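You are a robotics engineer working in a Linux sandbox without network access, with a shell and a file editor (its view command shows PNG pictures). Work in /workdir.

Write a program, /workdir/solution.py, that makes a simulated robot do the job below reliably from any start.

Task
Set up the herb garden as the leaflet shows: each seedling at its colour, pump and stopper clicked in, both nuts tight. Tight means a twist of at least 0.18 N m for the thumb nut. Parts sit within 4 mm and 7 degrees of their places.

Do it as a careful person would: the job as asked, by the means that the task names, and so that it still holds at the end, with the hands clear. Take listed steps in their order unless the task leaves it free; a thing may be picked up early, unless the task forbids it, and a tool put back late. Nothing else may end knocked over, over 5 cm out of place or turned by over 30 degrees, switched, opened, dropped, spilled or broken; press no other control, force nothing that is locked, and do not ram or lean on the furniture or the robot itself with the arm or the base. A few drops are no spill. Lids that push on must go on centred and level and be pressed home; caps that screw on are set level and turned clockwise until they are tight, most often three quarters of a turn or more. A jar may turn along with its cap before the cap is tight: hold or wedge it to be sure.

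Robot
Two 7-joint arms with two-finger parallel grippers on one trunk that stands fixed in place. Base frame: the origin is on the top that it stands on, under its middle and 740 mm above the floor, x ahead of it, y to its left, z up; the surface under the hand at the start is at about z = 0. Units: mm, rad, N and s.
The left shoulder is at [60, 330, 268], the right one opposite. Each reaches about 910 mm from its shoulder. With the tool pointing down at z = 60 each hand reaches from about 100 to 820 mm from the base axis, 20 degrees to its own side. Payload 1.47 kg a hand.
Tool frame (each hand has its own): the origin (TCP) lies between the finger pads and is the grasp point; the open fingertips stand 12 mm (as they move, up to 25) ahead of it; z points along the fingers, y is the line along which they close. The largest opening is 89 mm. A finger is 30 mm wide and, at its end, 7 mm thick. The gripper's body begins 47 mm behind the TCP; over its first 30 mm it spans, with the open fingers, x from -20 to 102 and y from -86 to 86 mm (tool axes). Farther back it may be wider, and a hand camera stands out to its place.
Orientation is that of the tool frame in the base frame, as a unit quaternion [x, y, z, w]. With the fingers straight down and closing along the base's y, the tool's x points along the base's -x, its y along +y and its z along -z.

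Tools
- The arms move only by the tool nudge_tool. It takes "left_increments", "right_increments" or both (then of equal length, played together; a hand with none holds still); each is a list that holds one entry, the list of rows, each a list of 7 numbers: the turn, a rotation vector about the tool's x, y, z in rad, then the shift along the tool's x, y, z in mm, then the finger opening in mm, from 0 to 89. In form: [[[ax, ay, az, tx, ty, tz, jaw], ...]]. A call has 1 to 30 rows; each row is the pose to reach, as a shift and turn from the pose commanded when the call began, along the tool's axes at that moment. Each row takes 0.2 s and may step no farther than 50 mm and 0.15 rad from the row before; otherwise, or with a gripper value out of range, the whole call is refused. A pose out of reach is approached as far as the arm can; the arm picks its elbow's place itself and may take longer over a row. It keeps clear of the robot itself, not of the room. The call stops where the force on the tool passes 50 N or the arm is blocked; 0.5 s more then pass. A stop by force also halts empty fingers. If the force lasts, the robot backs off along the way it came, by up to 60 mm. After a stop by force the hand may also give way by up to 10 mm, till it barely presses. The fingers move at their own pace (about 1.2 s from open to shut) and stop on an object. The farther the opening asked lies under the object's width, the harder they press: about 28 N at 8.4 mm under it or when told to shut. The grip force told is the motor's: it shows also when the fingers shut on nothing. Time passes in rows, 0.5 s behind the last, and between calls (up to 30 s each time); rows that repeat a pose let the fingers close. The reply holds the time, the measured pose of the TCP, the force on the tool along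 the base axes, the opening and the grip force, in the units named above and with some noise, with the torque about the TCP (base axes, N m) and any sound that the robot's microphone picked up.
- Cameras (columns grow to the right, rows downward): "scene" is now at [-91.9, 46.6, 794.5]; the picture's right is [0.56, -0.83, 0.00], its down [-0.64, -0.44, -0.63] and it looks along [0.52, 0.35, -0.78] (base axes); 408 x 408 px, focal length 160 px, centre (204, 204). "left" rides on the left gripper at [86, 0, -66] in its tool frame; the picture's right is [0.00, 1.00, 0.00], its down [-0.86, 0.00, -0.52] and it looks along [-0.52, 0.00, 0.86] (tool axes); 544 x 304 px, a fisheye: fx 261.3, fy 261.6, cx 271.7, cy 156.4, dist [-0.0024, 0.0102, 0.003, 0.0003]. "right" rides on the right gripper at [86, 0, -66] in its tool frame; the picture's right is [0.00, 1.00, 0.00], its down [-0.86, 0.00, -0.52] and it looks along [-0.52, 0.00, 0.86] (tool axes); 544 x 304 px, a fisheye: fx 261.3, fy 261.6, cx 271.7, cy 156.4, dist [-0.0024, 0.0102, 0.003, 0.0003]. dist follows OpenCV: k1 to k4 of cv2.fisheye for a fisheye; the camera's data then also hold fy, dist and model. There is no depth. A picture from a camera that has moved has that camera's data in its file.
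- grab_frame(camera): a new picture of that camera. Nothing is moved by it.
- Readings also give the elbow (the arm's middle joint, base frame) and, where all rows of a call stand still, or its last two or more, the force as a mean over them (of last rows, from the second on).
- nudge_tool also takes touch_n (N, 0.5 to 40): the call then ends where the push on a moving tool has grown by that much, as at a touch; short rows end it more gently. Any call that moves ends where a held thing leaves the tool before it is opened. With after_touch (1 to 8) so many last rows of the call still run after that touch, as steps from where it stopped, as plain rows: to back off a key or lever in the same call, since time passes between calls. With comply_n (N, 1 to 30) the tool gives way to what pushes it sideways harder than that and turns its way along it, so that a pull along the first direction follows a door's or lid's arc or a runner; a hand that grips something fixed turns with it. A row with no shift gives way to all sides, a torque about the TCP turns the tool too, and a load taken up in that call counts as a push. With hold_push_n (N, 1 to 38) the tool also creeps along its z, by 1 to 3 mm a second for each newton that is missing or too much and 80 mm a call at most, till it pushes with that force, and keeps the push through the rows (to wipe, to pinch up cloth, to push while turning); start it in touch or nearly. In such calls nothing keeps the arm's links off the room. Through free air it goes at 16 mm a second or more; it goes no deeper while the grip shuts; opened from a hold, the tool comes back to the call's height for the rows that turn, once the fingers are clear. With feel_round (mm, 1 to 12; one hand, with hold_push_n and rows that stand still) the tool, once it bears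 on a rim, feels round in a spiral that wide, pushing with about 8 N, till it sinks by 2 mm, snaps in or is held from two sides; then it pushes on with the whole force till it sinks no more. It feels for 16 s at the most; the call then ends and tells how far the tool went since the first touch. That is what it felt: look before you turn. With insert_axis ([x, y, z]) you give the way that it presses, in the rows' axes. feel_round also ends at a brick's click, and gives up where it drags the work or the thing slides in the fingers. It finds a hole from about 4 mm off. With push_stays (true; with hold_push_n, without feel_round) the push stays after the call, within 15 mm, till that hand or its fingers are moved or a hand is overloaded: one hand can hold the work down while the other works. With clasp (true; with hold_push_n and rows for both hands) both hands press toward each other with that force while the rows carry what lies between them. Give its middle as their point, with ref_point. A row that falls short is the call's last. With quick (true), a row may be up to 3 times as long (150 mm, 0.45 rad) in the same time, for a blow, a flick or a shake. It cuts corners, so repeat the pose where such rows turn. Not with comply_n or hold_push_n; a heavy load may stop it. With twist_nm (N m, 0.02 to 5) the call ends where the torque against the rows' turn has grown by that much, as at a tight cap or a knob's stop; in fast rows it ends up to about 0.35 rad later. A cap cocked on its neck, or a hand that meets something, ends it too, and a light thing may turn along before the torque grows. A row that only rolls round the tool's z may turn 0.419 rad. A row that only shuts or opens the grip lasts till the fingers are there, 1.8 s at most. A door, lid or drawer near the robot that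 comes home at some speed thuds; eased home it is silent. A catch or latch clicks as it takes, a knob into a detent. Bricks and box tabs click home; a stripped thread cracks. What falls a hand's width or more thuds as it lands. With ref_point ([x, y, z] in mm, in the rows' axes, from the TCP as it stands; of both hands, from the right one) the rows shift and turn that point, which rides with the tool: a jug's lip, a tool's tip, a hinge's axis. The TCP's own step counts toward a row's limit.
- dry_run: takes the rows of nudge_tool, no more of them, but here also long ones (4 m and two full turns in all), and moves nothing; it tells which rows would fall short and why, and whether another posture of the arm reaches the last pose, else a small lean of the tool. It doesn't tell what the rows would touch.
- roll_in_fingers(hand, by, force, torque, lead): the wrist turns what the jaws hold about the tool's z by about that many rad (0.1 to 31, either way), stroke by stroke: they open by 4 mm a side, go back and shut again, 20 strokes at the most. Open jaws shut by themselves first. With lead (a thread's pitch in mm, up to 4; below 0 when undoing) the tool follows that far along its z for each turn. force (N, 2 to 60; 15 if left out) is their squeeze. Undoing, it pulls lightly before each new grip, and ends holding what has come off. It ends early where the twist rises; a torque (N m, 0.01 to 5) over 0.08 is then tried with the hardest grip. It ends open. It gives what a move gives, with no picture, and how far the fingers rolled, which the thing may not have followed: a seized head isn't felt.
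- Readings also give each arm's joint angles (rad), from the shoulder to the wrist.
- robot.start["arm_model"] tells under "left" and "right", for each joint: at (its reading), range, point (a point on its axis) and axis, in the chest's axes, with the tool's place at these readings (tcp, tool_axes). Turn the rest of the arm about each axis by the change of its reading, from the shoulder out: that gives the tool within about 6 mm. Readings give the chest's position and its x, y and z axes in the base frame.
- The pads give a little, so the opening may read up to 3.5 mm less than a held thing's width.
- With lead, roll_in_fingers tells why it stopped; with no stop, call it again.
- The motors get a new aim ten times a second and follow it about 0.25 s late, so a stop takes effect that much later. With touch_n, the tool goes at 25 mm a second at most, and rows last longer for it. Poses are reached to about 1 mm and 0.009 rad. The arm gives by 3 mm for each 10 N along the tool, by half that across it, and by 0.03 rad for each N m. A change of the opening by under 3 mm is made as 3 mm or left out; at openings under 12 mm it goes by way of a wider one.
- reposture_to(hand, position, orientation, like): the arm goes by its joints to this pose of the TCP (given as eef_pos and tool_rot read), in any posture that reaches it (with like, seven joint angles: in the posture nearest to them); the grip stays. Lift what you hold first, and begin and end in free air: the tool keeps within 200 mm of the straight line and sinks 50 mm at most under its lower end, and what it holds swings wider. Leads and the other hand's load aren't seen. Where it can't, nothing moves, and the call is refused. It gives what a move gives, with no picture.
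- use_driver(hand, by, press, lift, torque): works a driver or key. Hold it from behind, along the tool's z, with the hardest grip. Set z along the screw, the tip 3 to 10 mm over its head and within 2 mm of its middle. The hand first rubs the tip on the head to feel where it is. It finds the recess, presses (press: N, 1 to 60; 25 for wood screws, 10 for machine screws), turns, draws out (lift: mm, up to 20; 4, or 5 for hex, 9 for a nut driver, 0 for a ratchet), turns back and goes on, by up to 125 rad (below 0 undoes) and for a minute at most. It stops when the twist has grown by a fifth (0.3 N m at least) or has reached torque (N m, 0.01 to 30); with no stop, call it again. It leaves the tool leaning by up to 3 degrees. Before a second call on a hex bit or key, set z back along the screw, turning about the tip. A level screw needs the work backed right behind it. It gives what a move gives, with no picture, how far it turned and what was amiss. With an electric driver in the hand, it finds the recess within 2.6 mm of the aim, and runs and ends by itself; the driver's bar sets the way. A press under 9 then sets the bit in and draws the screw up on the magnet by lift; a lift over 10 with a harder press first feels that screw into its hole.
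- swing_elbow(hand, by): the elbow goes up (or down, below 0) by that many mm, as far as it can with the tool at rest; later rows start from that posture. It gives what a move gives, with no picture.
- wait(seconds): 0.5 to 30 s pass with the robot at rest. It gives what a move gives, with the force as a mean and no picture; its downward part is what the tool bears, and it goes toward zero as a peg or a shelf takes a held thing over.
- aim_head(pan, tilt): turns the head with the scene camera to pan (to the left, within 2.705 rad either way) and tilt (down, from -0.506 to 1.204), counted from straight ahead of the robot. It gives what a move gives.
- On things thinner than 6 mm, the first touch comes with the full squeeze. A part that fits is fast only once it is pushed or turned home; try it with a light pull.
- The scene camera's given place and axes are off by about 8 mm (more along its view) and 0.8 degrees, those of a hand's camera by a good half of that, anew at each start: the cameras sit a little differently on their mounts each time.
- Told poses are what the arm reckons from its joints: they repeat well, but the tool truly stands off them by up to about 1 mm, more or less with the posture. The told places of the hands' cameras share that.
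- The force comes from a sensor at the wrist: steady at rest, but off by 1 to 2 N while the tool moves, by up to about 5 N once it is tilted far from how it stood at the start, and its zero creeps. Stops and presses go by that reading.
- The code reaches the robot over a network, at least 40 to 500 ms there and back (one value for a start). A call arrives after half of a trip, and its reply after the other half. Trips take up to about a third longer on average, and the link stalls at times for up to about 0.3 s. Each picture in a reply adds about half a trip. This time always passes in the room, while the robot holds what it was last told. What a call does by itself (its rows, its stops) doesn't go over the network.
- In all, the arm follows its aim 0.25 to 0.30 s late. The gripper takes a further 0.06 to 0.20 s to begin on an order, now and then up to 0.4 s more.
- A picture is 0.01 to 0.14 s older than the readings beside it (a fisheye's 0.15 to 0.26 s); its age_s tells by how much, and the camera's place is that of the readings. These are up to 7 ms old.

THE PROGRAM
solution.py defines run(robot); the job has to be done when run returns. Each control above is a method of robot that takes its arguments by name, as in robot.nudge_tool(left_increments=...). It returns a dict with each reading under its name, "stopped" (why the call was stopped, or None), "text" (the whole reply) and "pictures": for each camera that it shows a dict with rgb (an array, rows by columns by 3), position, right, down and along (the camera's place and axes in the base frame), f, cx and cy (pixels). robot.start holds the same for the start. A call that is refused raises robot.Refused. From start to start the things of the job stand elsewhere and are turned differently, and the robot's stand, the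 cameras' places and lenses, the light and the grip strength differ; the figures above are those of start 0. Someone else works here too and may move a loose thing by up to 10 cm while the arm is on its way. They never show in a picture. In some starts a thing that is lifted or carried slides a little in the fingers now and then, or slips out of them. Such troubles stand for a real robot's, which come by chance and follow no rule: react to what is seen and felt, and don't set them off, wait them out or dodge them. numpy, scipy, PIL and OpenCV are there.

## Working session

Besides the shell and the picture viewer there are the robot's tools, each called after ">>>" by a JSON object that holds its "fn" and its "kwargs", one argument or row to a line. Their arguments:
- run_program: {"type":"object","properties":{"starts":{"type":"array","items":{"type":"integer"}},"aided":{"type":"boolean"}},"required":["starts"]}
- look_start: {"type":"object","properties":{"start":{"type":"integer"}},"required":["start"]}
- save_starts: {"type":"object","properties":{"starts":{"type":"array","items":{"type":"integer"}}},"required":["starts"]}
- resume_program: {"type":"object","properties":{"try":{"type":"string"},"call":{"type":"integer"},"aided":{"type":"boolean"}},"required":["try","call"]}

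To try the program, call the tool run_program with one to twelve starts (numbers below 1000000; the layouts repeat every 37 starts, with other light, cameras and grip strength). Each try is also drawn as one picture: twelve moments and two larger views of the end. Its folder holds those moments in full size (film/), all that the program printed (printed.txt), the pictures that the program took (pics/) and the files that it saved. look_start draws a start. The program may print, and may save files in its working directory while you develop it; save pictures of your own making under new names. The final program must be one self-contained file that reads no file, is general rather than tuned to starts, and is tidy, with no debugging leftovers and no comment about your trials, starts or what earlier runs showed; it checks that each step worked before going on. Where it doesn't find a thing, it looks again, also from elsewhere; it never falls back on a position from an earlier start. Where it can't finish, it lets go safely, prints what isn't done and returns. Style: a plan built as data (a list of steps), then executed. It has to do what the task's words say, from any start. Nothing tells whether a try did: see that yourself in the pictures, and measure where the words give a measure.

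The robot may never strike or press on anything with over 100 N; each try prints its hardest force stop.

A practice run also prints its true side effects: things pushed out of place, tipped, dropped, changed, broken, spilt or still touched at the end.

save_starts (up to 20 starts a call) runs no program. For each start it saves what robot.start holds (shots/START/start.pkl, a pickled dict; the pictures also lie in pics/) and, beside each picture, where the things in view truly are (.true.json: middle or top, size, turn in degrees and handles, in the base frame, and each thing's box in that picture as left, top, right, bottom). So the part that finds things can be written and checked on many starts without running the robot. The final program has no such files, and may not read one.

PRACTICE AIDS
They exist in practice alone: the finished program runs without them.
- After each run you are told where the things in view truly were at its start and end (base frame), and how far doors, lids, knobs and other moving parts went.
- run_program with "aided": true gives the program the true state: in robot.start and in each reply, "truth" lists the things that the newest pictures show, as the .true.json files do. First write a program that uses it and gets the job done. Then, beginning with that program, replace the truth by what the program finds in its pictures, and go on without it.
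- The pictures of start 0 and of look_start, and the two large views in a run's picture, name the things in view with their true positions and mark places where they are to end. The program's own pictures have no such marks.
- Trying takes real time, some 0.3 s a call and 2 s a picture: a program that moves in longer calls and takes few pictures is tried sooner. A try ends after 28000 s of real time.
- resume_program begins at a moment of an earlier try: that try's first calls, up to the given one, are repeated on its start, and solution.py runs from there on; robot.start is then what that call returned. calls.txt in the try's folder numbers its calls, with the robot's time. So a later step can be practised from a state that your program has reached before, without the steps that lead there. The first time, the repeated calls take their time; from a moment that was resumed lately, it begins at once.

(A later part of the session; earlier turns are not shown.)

```bash
cd /workdir && cat src/c_vision.py src/d_finding.py
```

```text
# ---------------------------------------------------------------- pictures

class View:
    """A picture with its camera's pose. Colours are scaled so that the table has its nominal tone."""

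    def __init__(self, picture, tool=None, opening=None, mount=None, gains=1.0):
        axes = np.array([picture["right"], picture["down"], picture["along"]]).T
        self.told = pose_of(picture["position"], Rotation.from_matrix(axes).as_matrix())
        self.mount = np.zeros(6) if mount is None else mount
        self.focal = np.array([picture["f"], picture.get("fy", picture["f"])])
        self.centre = np.array([picture["cx"], picture["cy"]])
        self.dist = np.array(picture["dist"]) if picture.get("model") == "fisheye" else None
        self.rgb = picture["rgb"].astype(np.float32) * np.float32(gains)
        self.size = np.array(self.rgb.shape[1::-1])
        self.tool = tool
        self.screens = [] if tool is None else [(finger_pieces(opening), tool)]

    @property
    def pose(self):
        return displaced(self.told, self.mount)

    def project(self, points, pose=None):
        local = carry(inverse(self.pose if pose is None else pose), points)
        if self.dist is None:
            scale = 1 / np.maximum(local[..., 2], 1e-3)
        else:
            radius = np.maximum(np.hypot(local[..., 0], local[..., 1]), 1e-9)
            angle = np.arctan2(radius, local[..., 2])
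            scale = angle * np.polyval([*self.dist[::-1], 1], angle * angle) / radius
        return self.centre + self.focal * local[..., :2] * scale[..., None]

    def rays(self, pixels):
        flat = (np.asarray(pixels, float) - self.centre) / self.focal
        radius = np.maximum(norm(flat), 1e-9)
        angle = np.arctan(radius) if self.dist is None else radius
        for _ in range(0 if self.dist is None else 5):
            angle = radius / np.polyval([*self.dist[::-1], 1], angle * angle)
        local = np.concatenate([flat * (np.sin(angle) / radius)[..., None], np.cos(angle)[..., None]], -1)
        return local @ self.pose[:3, :3].T

    def onto(self, pixels, height):
        """Where the rays through pixels meet a level plane."""
        rays, eye = self.rays(pixels), origin(self.pose)
        return eye + rays * ((height - eye[2]) / np.minimum(rays[..., 2], -1e-3))[..., None]

    def holds(self, pixels, border=3):
        inside = np.all((pixels > border) & (pixels < self.size - 1 - border), -1)
        return inside if self.dist is None else inside & (norm(pixels - self.centre) < 272 - border)

    def sample(self, pixels, image=None):
        image = self.rgb if image is None else image
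        flat = np.float32(pixels).reshape(-1, 2)
        padded = np.zeros((-(-len(flat) // 1024) * 1024 or 1024, 2), np.float32)
        padded[:len(flat)] = flat
        values = cv2.remap(image, padded.reshape(-1, 1024, 2), None, cv2.INTER_LINEAR)
        return values.reshape(len(padded), -1)[:len(flat)].reshape(np.shape(pixels)[:-1] + image.shape[2:])


def first_hits(pieces, eye, rays):
    """For each line eye + t * ray: the least t at which it meets the model, and the piece met."""
    nearest, which = np.full(len(rays), np.inf), np.full(len(rays), -1)
    holes = []
    for index, piece in reversed(list(enumerate(pieces))):
        enter, leave = piece.crossing(eye, rays)
        if piece.hollow:
            holes.append((enter, leave))
            continue
        for hole_enter, hole_leave in holes:
            enter = np.where((hole_enter <= enter + 1e-6) & (enter < hole_leave), hole_leave, enter)
        met = (enter < leave - 1e-6) & (leave > 0) & (enter < nearest)
        nearest[met], which[met], holes = enter[met], index, []
    return nearest, which


def contrast(inside, outside):
    """Colour weights that answer to the inside tone but hardly to shadows on the outside one."""
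    inside, outside = np.array(TONES[inside], float), np.array(TONES[outside], float)
    hue = inside - unit(outside) * (inside @ unit(outside))
    return unit(hue if norm(hue) > 20 else hue + 0.15 * (inside - outside))


@dataclass
class Edges:
    """Points on a model's visible outlines (model frame), their directions and colour weights."""
    points: np.ndarray
    runs: np.ndarray
    weights: np.ndarray
    piece: np.ndarray

    def seen(self, view, pose):
        """The points' pixels and the outlines' outward normals in the picture."""
        pixels = view.project(carry(pose, self.points))
        run = unit(view.project(carry(pose, self.points + self.runs * 0.5)) - pixels)
        return pixels, np.stack([-run[..., 1], run[..., 0]], -1)


def visible_edges(pieces, pose, view, screens=(), behind="wood", spacing=2.5):
    eye = carry(inverse(pose), origin(view.pose))
    found = []
    for index, piece in enumerate(pieces):
        if piece.drawn:
            step = max(norm(piece.corners.mean(0) - eye) / view.focal[0] * spacing, np.ptp(piece.corners) / 60)
            points, runs = piece.outline(eye, step)
            found.append((points, runs, np.full(len(points), index)))
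    points, runs, owner = (np.concatenate(column) for column in zip(*found))
    rays = points - eye
    outward = unit(np.cross(rays, runs)) * norm(rays)[:, None] / view.focal[0]
    _, inside = first_hits(pieces, eye, rays - outward * 0.5)
    near, outside = first_hits(pieces, eye, rays + outward * 1.2)
    names = [piece.tone for piece in pieces] + [behind]
    keep = view.holds(view.project(carry(pose, points)), 5) & (near > 0.97) & (inside >= 0)
    keep &= np.array([names[i] == names[k] and names[o] not in (None, names[k]) for i, o, k in zip(inside, outside, owner)], bool)
    for others, place in [*view.screens, *screens]:
        local = inverse(place) @ pose
        for side in (-2, 2):
            keep &= first_hits(others, carry(local, eye), (rays + outward * side) @ local[:3, :3].T)[0] > 1
    weights = [contrast(names[k], names[o]) for k, o in zip(owner[keep], outside[keep])]
    return Edges(points[keep], runs[keep], np.reshape(weights, (-1, 3)), owner[keep])


def find_edges(view, edges, pose, span):
    """Searches across each predicted edge: the pixel found, its normal and how much to trust it."""
    pixels, normals = edges.seen(view, pose)
    steps = np.arange(-span - 1.5, span + 1.6, 0.5)
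    sideways = np.stack([normals[:, 1], -normals[:, 0]], -1)
    line = pixels[:, None] + steps[:, None] * normals[:, None]
    colours = sum(view.sample(line + sideways[:, None] * k) for k in (-1, 0, 1)) / 3
    signal = np.einsum("nsc,nc->ns", colours, edges.weights)
    drop = ndimage.gaussian_filter1d(signal[:, :-4] - signal[:, 4:], 1.0, axis=1, mode="nearest")
    steps = steps[2:-2]
    before, middle, after = drop[:, :-2], drop[:, 1:-1], drop[:, 2:]
    peaks = np.where((middle >= before) & (middle > after), middle, 0)
    best = np.argmax(peaks * np.exp(-0.5 * (steps[1:-1] / span) ** 2), 1)
    rows = np.arange(len(best))
    a, b, c = before[rows, best], middle[rows, best], after[rows, best]
    offset = steps[1:-1][best] + np.clip(0.25 * (a - c) / np.minimum(a - 2 * b + c, -1e-6), -0.25, 0.25)
    strength = np.maximum(peaks[rows, best], 0) / (np.sqrt(colours.mean((1, 2)) + 20) * 0.6)
    return pixels + offset[:, None] * normals, normals, strength ** 2 / (1 + strength ** 2)


@dataclass
class Fit:
    pose: np.ndarray
    quality: float
    count: int
    spread: np.ndarray


def fit_model(pieces, pose, views, freedom, spans=(6, 4, 2.5, 2), screens=(), behind="wood", calibrate=None):
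    """Moves a model till its outlines lie on the pictures' edges.

    freedom is how far it may be off along and about its own axes (0: not at all).
    With calibrate, likewise for the camera, the views' common mount is corrected too.
    """
    prior = np.concatenate([freedom, np.zeros(6) if calibrate is None else calibrate])
    free = np.flatnonzero(prior)
    state = np.concatenate([np.zeros(6), views[0].mount])
    start = pose
    for span in spans:
        pose = displaced(start, state[:6])
        matches = []
        for view in views:
            edges = visible_edges(pieces, pose, view, screens, behind)
            if len(edges.points):
                matches.append((view, edges.points, *find_edges(view, edges, pose, span)))
        if sum(len(match[1]) for match in matches) < 8:
            return Fit(pose, 0.0, 0, np.array(freedom, float))
        trust = np.concatenate([match[4] for match in matches])

        def misses(values):
            moved = displaced(start, values[:6])
            return np.concatenate([
                np.sum((view.project(carry(moved, points), None if calibrate is None else displaced(view.told, values[6:]))
                        - found) * normals, 1) for view, points, found, normals, _ in matches])

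        miss = misses(state)
        slopes = np.stack([(misses(state + np.eye(12)[k] * prior[k] * 0.01) - miss) * 100 for k in free], 1)
        step = np.zeros(len(free))
        for width in np.geomspace(span, max(span / 4, 0.6), 6):
            weight = trust / (1 + ((miss + slopes @ step) / width) ** 2) ** 2
            information = slopes.T @ (slopes * weight[:, None]) + np.eye(len(free))
            step = -np.linalg.solve(information, slopes.T @ (weight * miss) + state[free] / prior[free])
        state[free] += step * prior[free]
        miss = miss + slopes @ step
        if calibrate is not None:
            views[0].mount[:] = state[6:]
    spread = np.zeros(12)
    spread[free] = np.sqrt(np.diag(np.linalg.inv(information))) * prior[free]
    return Fit(displaced(start, state[:6]), float(np.mean(trust * np.exp(-0.5 * miss ** 2))), len(miss), spread[:6])
# ---------------------------------------------------------------- finding things

def white_balance(picture, before=None):
    """Gains that give the wooden table its nominal tone.

    The table is the warmest large area of a picture, or the area that the gains before would suit.
    """
    colours = cv2.blur(picture["rgb"].astype(np.float32), (3, 3)).reshape(-1, 3)
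    colours = colours[colours[:, 1] > 25]
    warmth = np.log((colours[:, 0] + 1) / (colours[:, 2] + 1))
    mode = np.percentile(warmth, 92) if before is None else np.log(before[2] / before[0] * WOOD[0] / WOOD[2])
    for _ in range(4):
        wood = np.abs(warmth - mode) < 0.15
        if wood.sum() < 3000:
            return np.ones(3) if before is None else before
        mode = np.median(warmth[wood])
    return WOOD / np.median(colours[wood], 0)


def hues(colours):
    """Two coordinates of colour that do not change with brightness."""
    logs = np.log(np.asarray(colours, np.float32) + 4)
    return np.stack([logs[..., 0] - logs[..., 1], logs[..., 2] - logs[..., 1]], -1)


def level_grid(frame, xs, ys, cell):
    xs, ys = np.meshgrid(np.arange(*xs, cell), np.arange(*ys, cell), indexing="ij")
    return carry(frame, np.stack([xs, ys, np.zeros(xs.shape)], -1))


def find_wall(views):
    """The frame of the table's far edge, where the wall stands: x points into the wall."""
    grid = level_grid(np.eye(4), (-900, 1400), (-1400, 1400), 10.0)
    wooden = np.zeros(grid.shape[:2], bool)
    for view in views:
        pixels = view.project(grid)
        colours = view.sample(pixels, cv2.blur(view.rgb, (3, 3)))
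        alike = (norm(hues(colours) - hues(WOOD)) < 0.11) & (colours[..., 1] > 40)
        wooden |= ndimage.binary_opening(alike & view.holds(pixels), iterations=2)
    patches, _ = ndimage.label(ndimage.binary_dilation(wooden, iterations=12))
    points = grid[wooden & (patches == np.argmax(np.bincount(patches[wooden])))][::3]
    yaws = np.arange(-70, 70, 0.5) * DEG
    near, far = np.percentile(points[:, :2] @ [np.cos(yaws), np.sin(yaws)], [0.3, 99.7], axis=0)
    best = np.argmin(far - near)
    return spin(z=yaws[best]) @ shift(x=far[best])
```

```bash
cd /workdir && cat src/e_arms.py src/f_rig.py src/g_bench.py
```

```text
# ---------------------------------------------------------------- arms and free room

def clearance(balls, solids, enough=40.0):
    """For each set of balls (sets x balls x 4): its least distance from the solids."""
    least = np.full(len(balls), enough)
    reach = balls[..., 3:] + enough
    lows, highs = balls[..., :3] - reach, balls[..., :3] + reach
    low, high = lows.min((0, 1)), highs.max((0, 1))
    for solid in solids:
        bottom, top = solid.corners.min(0), solid.corners.max(0)
        if np.all(bottom < high) and np.all(top > low):
            sets, members = np.nonzero(np.all((lows < top) & (highs > bottom), -1))
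            near = balls[sets, members]
            np.minimum.at(least, sets, solid.distance(near[:, :3]) - near[:, 3])
    return least


def balls_at(poses, balls):
    points = balls[:, :3] @ poses[:, :3, :3].transpose(0, 2, 1) + poses[:, None, :3, 3]
    return np.concatenate([points, np.broadcast_to(balls[:, 3:], points.shape[:2] + (1,))], -1)


class Arm:
    """The kinematics of one arm, from the robot's own description of it."""

    def __init__(self, start, side):
        model = start["arm_model"][side]
        chest = pose_of(start["chest position"], Rotation.from_matrix(np.transpose(start["chest axes"])).as_matrix())
        self.axes, self.points = unit(np.array(model["axis"]) @ chest[:3, :3].T), carry(chest, model["point"])
        self.low, self.high = np.transpose(model["range"])
        upright = self.frames(-np.array([model["at"]]))[0]
        self.axes = np.einsum("jab,jb->ja", upright[:, :3, :3], self.axes)
        self.points = np.einsum("jab,jb->ja", upright[:, :3, :3], self.points) + upright[:, :3, 3]
        self.tool = upright[6] @ chest @ pose_of(model["tcp"], Rotation.from_matrix(np.transpose(model["tool_axes"])).as_matrix())
        self.base, self.sense = self.points[0] * (1, 1, 0), np.sign(self.axes[0, 2])

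    def frames(self, joints):
        """How each link has moved, for a list of postures."""
        frames, moved = [], np.eye(4)
        for axis, point, angles in zip(self.axes, self.points, joints.T):
            link = np.tile(np.eye(4), (len(joints), 1, 1))
            link[:, :3, :3] = Rotation.from_rotvec(angles[:, None] * axis).as_matrix()
            link[:, :3, 3] = point - link[:, :3, :3] @ point
            moved = moved @ link
            frames.append(moved)
        return np.stack(frames, 1)

    def poses(self, joints):
        return self.frames(joints)[:, 6] @ self.tool

    def pivots(self, frames):
        return np.einsum("njab,jb->nja", frames[..., :3, :3], self.points) + frames[..., :3, 3]

    def balls(self, joints):
        """The shape of the upper arm and forearm in each posture."""
        pivots = self.pivots(self.frames(joints))
        shares = np.array([0.0, 0.25, 0.5, 0.75, 1.0])[:, None]
        centres = [pivots[:, None, a] * (1 - shares) + pivots[:, None, b] * shares for a, b in ((1, 3), (3, 5))]
        radii = np.broadcast_to(np.array([85.0, 85, 70, 70, 75, 75, 65, 58, 58, 65])[:, None], (len(joints), 10, 1))
        return np.concatenate([np.concatenate(centres, 1), radii], -1)

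    def bearing(self, points):
        return np.arctan2(points[..., 1] - self.base[1], points[..., 0] - self.base[0])

    def postures(self, poses, near=None, margin=0.12):
        """Joint angles for tool poses and whether they are within reach.

        The upper arm is left untwisted, or twisted as in the posture near.
        """
        poses, free = np.asarray(poses), [0, 1, 3, 4, 5, 6]
        joints = np.tile([0, 0, 0, 2.0, 0, 1.2, 0] if near is None else near, (len(poses), 1))
        if near is None:
            bearing = self.bearing(poses[:, :3, 3] - 240 * poses[:, :3, 2])
            joints[:, 0] = self.sense * bearing
            joints[:, 6] = self.sense * (bearing - np.arctan2(poses[:, 1, 1], poses[:, 0, 1]) - np.pi / 2)
        missed = np.arange(len(poses))
        for _ in range(25):
            frames = self.frames(joints[missed])
            now, wanted = frames[:, 6] @ self.tool, poses[missed]
            turn = Rotation.from_matrix(wanted[:, :3, :3] @ now[:, :3, :3].transpose(0, 2, 1)).as_rotvec()
            miss = np.hstack([(wanted - now)[:, :3, 3] / 300, turn])
            axes = np.einsum("njab,jb->nja", frames[..., :3, :3], self.axes)
            slopes = np.concatenate([np.cross(axes, now[:, None, :3, 3] - self.pivots(frames)) / 300, axes], 2)[:, free]
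            step = np.linalg.solve(slopes @ slopes.transpose(0, 2, 1) + 1e-4 * np.eye(6), slopes @ miss[..., None])[..., 0]
            joints[np.ix_(missed, free)] += step / np.maximum(1, 2 * np.abs(step).max(1))[:, None]
            missed = missed[norm(miss) > 1e-3]
            if not len(missed):
                break
        if near is None:
            joints[:, 6] = wrap(joints[:, 6])
        reached = np.all((joints > self.low + margin) & (joints < self.high - margin), 1)
        reached[missed] = False
        return joints, reached

    def column(self, swivel=None):
        """The arm's foot and shoulder as solids; with its first joint's angle, the shoulder's bulge too."""
        solids = [cone(70, (0, 22), at=self.base[:2]), cone(58, (0, 170), at=self.base[:2]),
                  cone(74, (170, 345), at=self.base[:2])]
        return solids if swivel is None else solids + [cone(112, (165, 400), at=self.base[:2])]


HEAD_POLE = [cone(52, (0, 62)), block((-34, 40), around(56), (0, 900), pose=spin(y=-0.26))]
TABLE_TOP = block(around(6000), around(6000), (-100, -3))
# ---------------------------------------------------------------- the robot

CALL_LIMIT = 1500
ROW_STEP, ROW_TURN = 48.0, 0.14
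CRUISE_HEIGHTS = (0, 110, 160, 210, 260, 310, 360, 410, 460, 510, 560)


class Trouble(Exception):
    """Something did not go as planned; the step may be tried again."""


class GiveUp(Exception):
    """Going on would be of no use."""


class Link:
    """The robot's controls and its latest readings."""

    def __init__(self, robot):
        self.robot, self.readings, self.calls = robot, dict(robot.start), 0

    def call(self, control, **arguments):
        self.calls += 1
        if self.calls > CALL_LIMIT:
            raise GiveUp("too many attempts were needed")
        try:
            reply = getattr(self.robot, control)(**arguments)
        except self.robot.Refused as refusal:
            raise Trouble(f"{control} was refused: {refusal}") from refusal
        self.readings.update(reply)
        return reply


class Hand:
    """One arm with its gripper and camera."""

    def __init__(self, link, side):
        self.link, self.side, self.arm = link, side, Arm(link.readings, side)
        self.opening, self.mount = 89.0, np.zeros(6)
        self.gains = white_balance(link.readings["pictures"][side])
        self.load, self.load_pose = None, None

    def reading(self, name):
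        return np.array(self.link.readings[f"{self.side}_{name}"], float)

    @property
    def pose(self):
        return pose_of(self.reading("eef_pos"), Rotation.from_quat(self.reading("tool_rot")).as_matrix())

    @property
    def joints(self):
        return self.reading("joint angles")

    @property
    def width(self):
        return float(self.reading("gripper_width"))

    def view(self, picture):
        self.gains = white_balance(picture, self.gains)
        return View(picture, self.pose, self.width, self.mount, self.gains)

    def look(self):
        return self.view(self.link.call("grab_frame", camera=self.side)["pictures"][self.side])

    def nudge(self, poses, **options):
        start = self.pose
        rows = [[*turn_between(start, pose), *carry(inverse(start), origin(pose)), self.opening] for pose in poses]
        return self.link.call("nudge_tool", **{f"{self.side}_increments": [np.round(rows, 5).tolist()]}, **options)

    def follow(self, path, step=ROW_STEP, **options):
        """Moves along a list of poses and comes to rest. Tells whether a touch stopped it first."""
        done = 0
        while done < len(path):
            poses = [self.pose]
            while done < len(path) and len(poses) < 20:
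                poses += line_of(poses[-1], path[done], step, ROW_TURN)
                done += 1
            reply = self.nudge(poses[1:] + [poses[-1]] * 2 * (done == len(path)), **options)
            if reply["stopped"]:
                if "as much as was asked" in reply["stopped"]:
                    return True
                raise Trouble(reply["stopped"])
            if f"{self.side} hand out of reach" in reply["text"] and norm(origin(self.pose) - origin(poses[-1])) > 3:
                raise Trouble(f"the {self.side} hand fell short of {origin(poses[-1]).round()}")
        return False

    def move(self, pose, step=ROW_STEP, **options):
        return self.follow(line_of(self.pose, pose, step, ROW_TURN), step, **options)

    def grip(self, opening):
        self.opening = float(np.clip(opening, 0, 89))
        self.nudge([self.pose])

    def solids(self, joints):
        """The room that this arm takes in a posture."""
        balls = np.vstack([self.arm.balls(joints[None])[0],
                           balls_at(self.arm.poses(joints[None]), rod((20, 0, -60), (0, 0, -200), 95, 3))[0]])
        return self.arm.column(joints[0]) + [cone(r, (z - r, z + r), at=(x, y)) for x, y, z, r in balls]

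    def room(self, joints, things, body, opening, load=None):
        """For each posture, the distances that the arm keeps from the things and from the robot's body."""
        shape = gripper_balls(round(opening))
        balls = balls_at(self.arm.poses(joints), shape if load is None else np.vstack([shape, load]))
        links = self.arm.balls(joints)
        return (np.minimum(clearance(balls, things), clearance(links, things) + 12),
                np.minimum(clearance(balls, body + self.arm.column()), clearance(links[:, 3:], body) + 12))

    def ladder(self, pose, near, things, body, opening):
        """Poses straight above a pose and their postures, as far up as the hand can go."""
        poses = np.array([raised(pose, height) for height in np.arange(0, max(580 - pose[2, 3], 1), 23.0)])
        joints, reached = self.arm.postures(poses, near, margin=0.03)
        room = np.minimum(*self.room(joints, things, body, opening))
        fine = reached & (room > min(room[0], 3) - 1)
        count = 1 + np.argmin(np.append(fine[1:], False))
        return poses[:count], joints[:count]

    def route(self, goal, things, body):
        """The shortest clear way to a pose: straight up, across by the joints and straight down."""
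        arm = self.arm
        rise, rise_joints = self.ladder(self.pose, self.joints, things, body, self.opening)
        fall, fall_joints = self.ladder(goal, arm.postures([goal])[0][0], things, body, self.opening)
        load = None
        if self.load:
            load = balls_at(self.load_pose[None], part_balls(self.load.kind))[0]
        ways = []
        for height in CRUISE_HEIGHTS:
            up, down = (min(np.searchsorted(poses[:, 2, 3], height), len(poses) - 1) for poses in (rise, fall))
            first, last = rise_joints[up], fall_joints[down]
            for radius in (None, 400, 300, 190):
                stations = [first, last]
                if radius:
                    middle, reached = arm.postures([tool_down(arm.base + (radius, 0, height), np.pi)])
                    if not reached[0]:
                        continue
                    stations[1:1] = [np.r_[end[0] + end[2], middle[0, 1:6], end[6]] for end in (first, last)]
                joints = np.vstack([np.linspace(a, b, int(np.abs(b - a).max() / 0.06) + 2)
                                    for a, b in zip(stations, stations[1:])])
                poses = arm.poses(joints)
                length = norm(np.diff(poses[:, :3, 3], axis=0)).sum() + 23 * (up + down) + (60 if radius else 0)
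                ways.append((length, up, down, joints, poses))
        best, widest = None, -16.0
        for _, up, down, joints, poses in sorted(ways, key=lambda way: way[0]):
            from_things, from_body = self.room(joints, things, body, self.opening, load)
            spare = min(from_things.min() - 22, from_body.min() - 18)
            if spare > widest:
                best, widest = [*rise[1:up + 1], *poses[1:-1], *fall[down::-1]], spare
            if spare >= 0:
                break
        if best is None:
            raise Trouble(f"the {self.side} hand has no clear way to {origin(goal).round()}")
        return thinned([self.pose] + best)


def thinned(path):
    """Leaves out the poses of a path that lie within one row of their neighbours."""
    kept = [path[0]]
    for pose, after in zip(path[1:], path[2:]):
        before, onward = unit(origin(pose) - origin(kept[-1])), unit(origin(after) - origin(pose))
        if (norm(origin(after) - origin(kept[-1])) > ROW_STEP or norm(turn_between(kept[-1], after)) > ROW_TURN
                or before @ onward < 0.8):
            kept.append(pose)
    return kept[1:] + [path[-1]]
# ---------------------------------------------------------------- the two hands at the table

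PARKING = ((90, 430), (115, 400), (65, 400), (90, 260), (40, 260), (0, 230), (-35, 230))
PARKING_HEIGHT = 470


class Bench:
    """Moves the hands about the table and keeps track of what stands on it."""

    def __init__(self, robot):
        self.link = Link(robot)
        self.hands = [Hand(self.link, side) for side in ("left", "right")]
        self.things, self.fixtures = [], []
        pictures = robot.start["pictures"]
        scene = View(pictures["scene"], gains=white_balance(pictures["scene"]))
        self.wall = find_wall([scene] + [hand.view(pictures[hand.side]) for hand in self.hands])
        self.middle = scene.onto(scene.centre, 0.0)
        self.parking = {hand: self.parking_place(hand) for hand in self.hands}

    def other(self, hand):
        return self.hands[hand is self.hands[0]]

    def solids(self, *without):
        solids = [TABLE_TOP, block((-25, 500), around(6000), (0, 2000), pose=self.wall), *self.fixtures]
        for thing in self.things:
            if thing.pose is not None and thing not in without and all(thing is not hand.load for hand in self.hands):
                solids += [piece.placed(thing.pose) for piece in thing.kind.hull]
        return solids

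    def body(self, hand, parked=True):
        """The rest of the robot, as it stands or as it will once the other hand is parked."""
        other = self.other(hand)
        return HEAD_POLE + other.solids(other.arm.postures([self.parking[other]])[0][0] if parked else other.joints)

    def parking_place(self, hand):
        """A pose beside the table's middle that the hand can swing to without nearing the wall."""
        arm, outward = hand.arm, np.sign(hand.arm.base[1])
        for bearing, radius in PARKING:
            bearing *= outward * DEG
            sweep = np.linspace(arm.bearing(origin(hand.pose)), bearing, 12)
            way = arm.base + np.c_[np.cos(sweep), np.sin(sweep), 0 * sweep] * np.r_[[200] * 11, radius][:, None]
            if carry(inverse(self.wall), way)[:, 0].max() < -170:
                break
        return tool_down(way[-1] + PARKING_HEIGHT * UP, bearing + np.pi)

    def travel(self, hand, goal):
        """Brings a hand to a pose by a clear way, with the other hand parked."""
        other = self.other(hand)
        if norm(origin(other.pose) - origin(self.parking[other])) > 10:
            other.follow(other.route(self.parking[other], self.solids(), self.body(other, parked=False)))
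        hand.follow(hand.route(goal, self.solids(), self.body(hand)))

    def viewpoints(self, hand, point, distance, pitches=(31, 15, 0, -15)):
        """Clear tool poses from which the hand's camera sees a point, steep and near ones first."""
        poses = np.array([tool_down((0, 0, 0), yaw * DEG, pitch * DEG) for pitch in pitches for yaw in range(0, 360, 15)])
        cameras = poses @ CAMERA
        poses[:, :3, 3] = point - distance * cameras[:, :3, 2] - cameras[:, :3, 3]
        joints, reached = hand.arm.postures(poses, margin=0.25)
        poses, joints, cameras = poses[reached], joints[reached], cameras[reached]
        if not len(poses):
            return []
        clear = np.minimum(*hand.room(joints, self.solids(), self.body(hand), 89)) > 25
        effort = np.abs(joints - hand.joints).max(1) + 3 * np.arccos(np.clip(-cameras[:, 2, 2], -1, 1)) + np.abs(joints[:, 4])
        return [poses[index] for index in np.argsort(effort) if clear[index]]
```

```bash
cd /workdir && cat tools/dev.py tools/fake.py tools/build.py tools/lay.py dev/record.py dev/exp3.py; ls runs runs/013_start0 shots/0 shots/0/pics 2>/dev/null | head -80
```

```text
import glob,sys,pickle,json,os
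for _f in sorted(glob.glob('/workdir/src/*.py')): exec(compile(open(_f).read(),_f,'exec'))
np.set_printoptions(suppress=True,precision=2,linewidth=200)
CAM_AT=None
def loadpic(path):
    p=json.load(open(path[:-4]+'.json')); p['rgb']=cv2.imread(path)[...,::-1].copy(); return p
def mount_of():
    return pose_of((86,0,-66),np.array([[0,1,0],[-0.8559,0,-0.5171],[-0.5171,0,0.8559]]).T)
def loadview(path,mount,opening=89):
    p=loadpic(path); v=View(p,mount=mount); v.tool=v.told@inverse(mount_of()); v.screens=[(finger_pieces(opening),v.tool)]; return v
def draw(view,items,scale=3,crop=True,gamma=0.7,screens=(),behind='wood',pad=15):
    im=cv2.resize((255*(np.clip(view.rgb,0,255)/255)**gamma).astype(np.uint8)[...,::-1],None,fx=scale,fy=scale,interpolation=cv2.INTER_CUBIC); allp=[]
    for pieces,pose in items:
        e=visible_edges(pieces,pose,view,screens,behind)
        if not len(e.points): continue
        px,n=e.seen(view,pose); f,_,t=find_edges(view,e,pose,2); allp.append(px)
        for a,b,w in zip(px,f,t):
            good=w*np.exp(-.5*norm(a-b)**2)>0.4
            cv2.circle(im,tuple(np.int32((a+0.5)*scale*16-8)),16,(255,255,0) if good else (0,0,255),-1,cv2.LINE_AA,4)
    if crop and allp:
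        a=np.vstack(allp); lo=np.maximum(a.min(0)-pad,0)*scale; hi=(a.max(0)+pad)*scale
        im=im[int(lo[1]):int(hi[1]),int(lo[0]):int(hi[0])]
    return im
def sheet(ims,path='/workdir/pics/m.png',W=1800):
    rows=[];cur=[];w=0
    for im in ims:
        im=im[:,:W]
        if w+im.shape[1]>W: rows.append(cur);cur=[];w=0
        cur.append(im);w+=im.shape[1]+2
    rows.append(cur); out=[]
    for r in rows:
        H=max(i.shape[0] for i in r); x=np.hstack([np.pad(i,((0,H-i.shape[0]+2),(0,2),(0,0))) for i in r]); out.append(np.pad(x,((0,0),(0,max(0,W+4-x.shape[1])),(0,0)))[:,:W+4])
    cv2.imwrite(path,np.vstack(out))
def say(n,f): print(n,origin(f.pose),'yaw %.2f lean %.2f q %.2f n %d'%(heading(f.pose)/DEG,lean(f.pose)/DEG,f.quality,f.count),f.spread*[1,1,1,57,57,57])
def loadlog(run):
    log=pickle.load(open(f'/workdir/runs/{run}/log.pkl','rb'))
    for n,kw,r in log:
        for p in r['pictures'].values(): p['rgb']=cv2.imdecode(np.frombuffer(p['rgb'],np.uint8),1)
    return log
def logviews(log):
    link=type('L',(),{})(); link.readings=dict(log[0][2]); hands={s:Hand(link,s) for s in('left','right')}; out=[]
    for i,(n,kw,r) in enumerate(log):
        link.readings.update(r)
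        if n=='grab_frame' and kw['camera'] in hands:
            v=hands[kw['camera']].view(r['pictures'][kw['camera']]); v.side=kw['camera']; v.call=i; v.readings=dict(link.readings); out.append(v)
    return out
def show(v,gamma=.75): return (255*(np.clip(v.rgb,0,255)/255)**gamma).astype(np.uint8)[...,::-1].copy()
NAMES={'tank':'tank','planting deck':'deck','grow lamp':'lamp','post':'post','pump':'pump','stopper':'stopper','basket':'basket','nut':'nut','basil':'basil','thyme':'thyme','mint':'mint','sage':'sage'}
def truths(k):
    T_={}
    for f in glob.glob(f'/workdir/shots/{k%37}/pics/*.true.json'):
        j=json.load(open(f))
        for t in (j if isinstance(j,list) else j.get('things',[])): T_[t['name'],tuple(t['centre'])]=t
    out=[]
    for t in T_.values():
        for a,b in NAMES.items():
            if a in t['name']:
                c=np.array(t['centre']); P=standing(c,t['yaw']*DEG); h=KINDS[b].height
                if b=='pump' and t['tilt']>45: P=P@spin(y=-np.pi/2)
                out.append((b,P@shift(z=-h/2),t))
    return out
# kinematic stand-in for the robot, for checking plans without the simulator
class Fake:
    class Refused(Exception): pass
    def __init__(s,k):
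        s.start=pickle.load(open(f'/workdir/shots/{k}/start.pkl','rb')); s.st={a:b for a,b in s.start.items()}; s.arm={h:Arm(s.start,h) for h in('left','right')}; s.rows=0
    def reply(s,**kw): return {**s.st,'stopped':None,'text':'',**kw}
    def nudge_tool(s,**kw):
        for h in s.arm:
            if h+'_increments' not in kw: continue
            rows=np.array(kw[h+'_increments'][0]); assert 1<=len(rows)<=30,len(rows)
            P=pose_of(s.st[h+'_eef_pos'],Rotation.from_quat(s.st[h+'_tool_rot']).as_matrix()); prev=P; q=np.array(s.st[h+'_joint angles'])
            for r in rows:
                N=displaced(P,np.r_[r[3:6],r[:3]]); assert norm(origin(N)-origin(prev))<50 and norm(turn_between(prev,N))<.15; prev=N
                q[0]+=q[2]*.1; q[2]*=.9
                q=s.arm[h].postures([N],q)[0][0]
            s.st.update({h+'_eef_pos':origin(N),h+'_tool_rot':Rotation.from_matrix(N[:3,:3]).as_quat(),h+'_joint angles':q,h+'_gripper_width':rows[-1,6]}); s.st['time_s']=round(s.st['time_s']+.2*len(rows)+.6,1)
        return s.reply()
    def grab_frame(s,camera): return s.reply()
import glob,sys
src='\n\n'.join(open(f).read().rstrip('\n')+'\n' for f in sorted(glob.glob('/workdir/src/*.py')))
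for extra in sys.argv[1:]: src+='\n\n'+open(extra).read()
open('/workdir/solution.py','w').write(src)
import json,glob,pickle,sys
for s in range(0,37):
    try: st=pickle.load(open(f'shots/{s}/start.pkl','rb'))
    except: continue
    T={}
    for f in glob.glob(f'shots/{s}/pics/*.true.json'):
        for t in json.load(open(f))['things']:
            T[(t['name'],tuple(t['centre']))]=t
    print('---',s,st['left_eef_pos'],st['right_eef_pos'],st['head pan, tilt'],st['chest position'])
    print('; '.join(f"{t['name'].split()[-1] if 'seedl' not in t['name'] else t['name'].split()[0]} {[int(c) for c in t['centre']]} y{int(t['yaw'])}"+(f" t{t['tilt']}" if t['tilt'] else '') for k,t in sorted(T.items())))
import pickle as _pickle
class _Recorder:
    def __init__(self, robot):
        self._r, self.start, self.Refused, self.log, self.n = robot, robot.start, robot.Refused, [], 0
        self.log.append(('start', {}, robot.start))
    def __getattr__(self, name):
        def call(**kw):
            self.n += 1
            if self.n > 2000: raise SystemExit('budget')
            reply = getattr(self._r, name)(**kw)
            self.log.append((name, kw, reply))
            return reply
        return call
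    def save(self):
        log = []
        for name, kw, reply in self.log:
            reply = dict(reply)
            reply['pictures'] = {c: {**p, 'rgb': cv2.imencode('.png', np.asarray(p['rgb'], np.uint8))[1].tobytes()} for c, p in reply.get('pictures', {}).items()}
            log.append((name, kw, reply))
        _pickle.dump(log, open('log.pkl', 'wb'))
_run = run
def run(robot):
    np.set_printoptions(suppress=True, precision=2, linewidth=200)
    rec = _Recorder(robot)
    try: _run(rec)
    finally: rec.save()
def run(robot):
    b=Bench(robot); yc=carry(inverse(b.wall),b.middle)[1]
    b.fixtures=[block((-150,0),around(4000),(0,270),pose=b.wall)]
    for y,xs in((-400,(-620,-330)),(0,(-330,-620)),(400,(-620,-330))):
        for x in xs:
            p=carry(b.wall,(x,yc+y,0))
            for hand in sorted(b.hands,key=lambda h:norm(h.arm.base-p)):
                vp=b.viewpoints(hand,p,520)
                if vp:
                    try: b.travel(hand,vp[0])
                    except Trouble as e: print('TROUBLE',e); continue
                    hand.look(); q=hand.arm.postures([vp[0]])[0][0]
                    print(hand.side[0],b.link.readings['time_s'],(hand.joints-q).round(1),round(norm(origin(hand.pose)-origin(vp[0])),1)); break
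            else: print('no view',p)
    b.link.call('grab_frame',camera='scene')
runs:
002_start1
005_start3
006_start3
007_start3
008_start3
009_start3
010_start3
011_start3
012_start3
013_start0
013_start17
013_start23
013_start34
013_start35
013_start6

runs/013_start0:
calls.txt
film
film.png
log.pkl
pics
printed.txt
solution.py

shots/0:
pics
start.pkl

shots/0/pics:
000_left.json
000_left.png
000_left.true.json
000_right.json
000_right.png
000_right.true.json
000_scene.json
000_scene.png
000_scene.true.json
```

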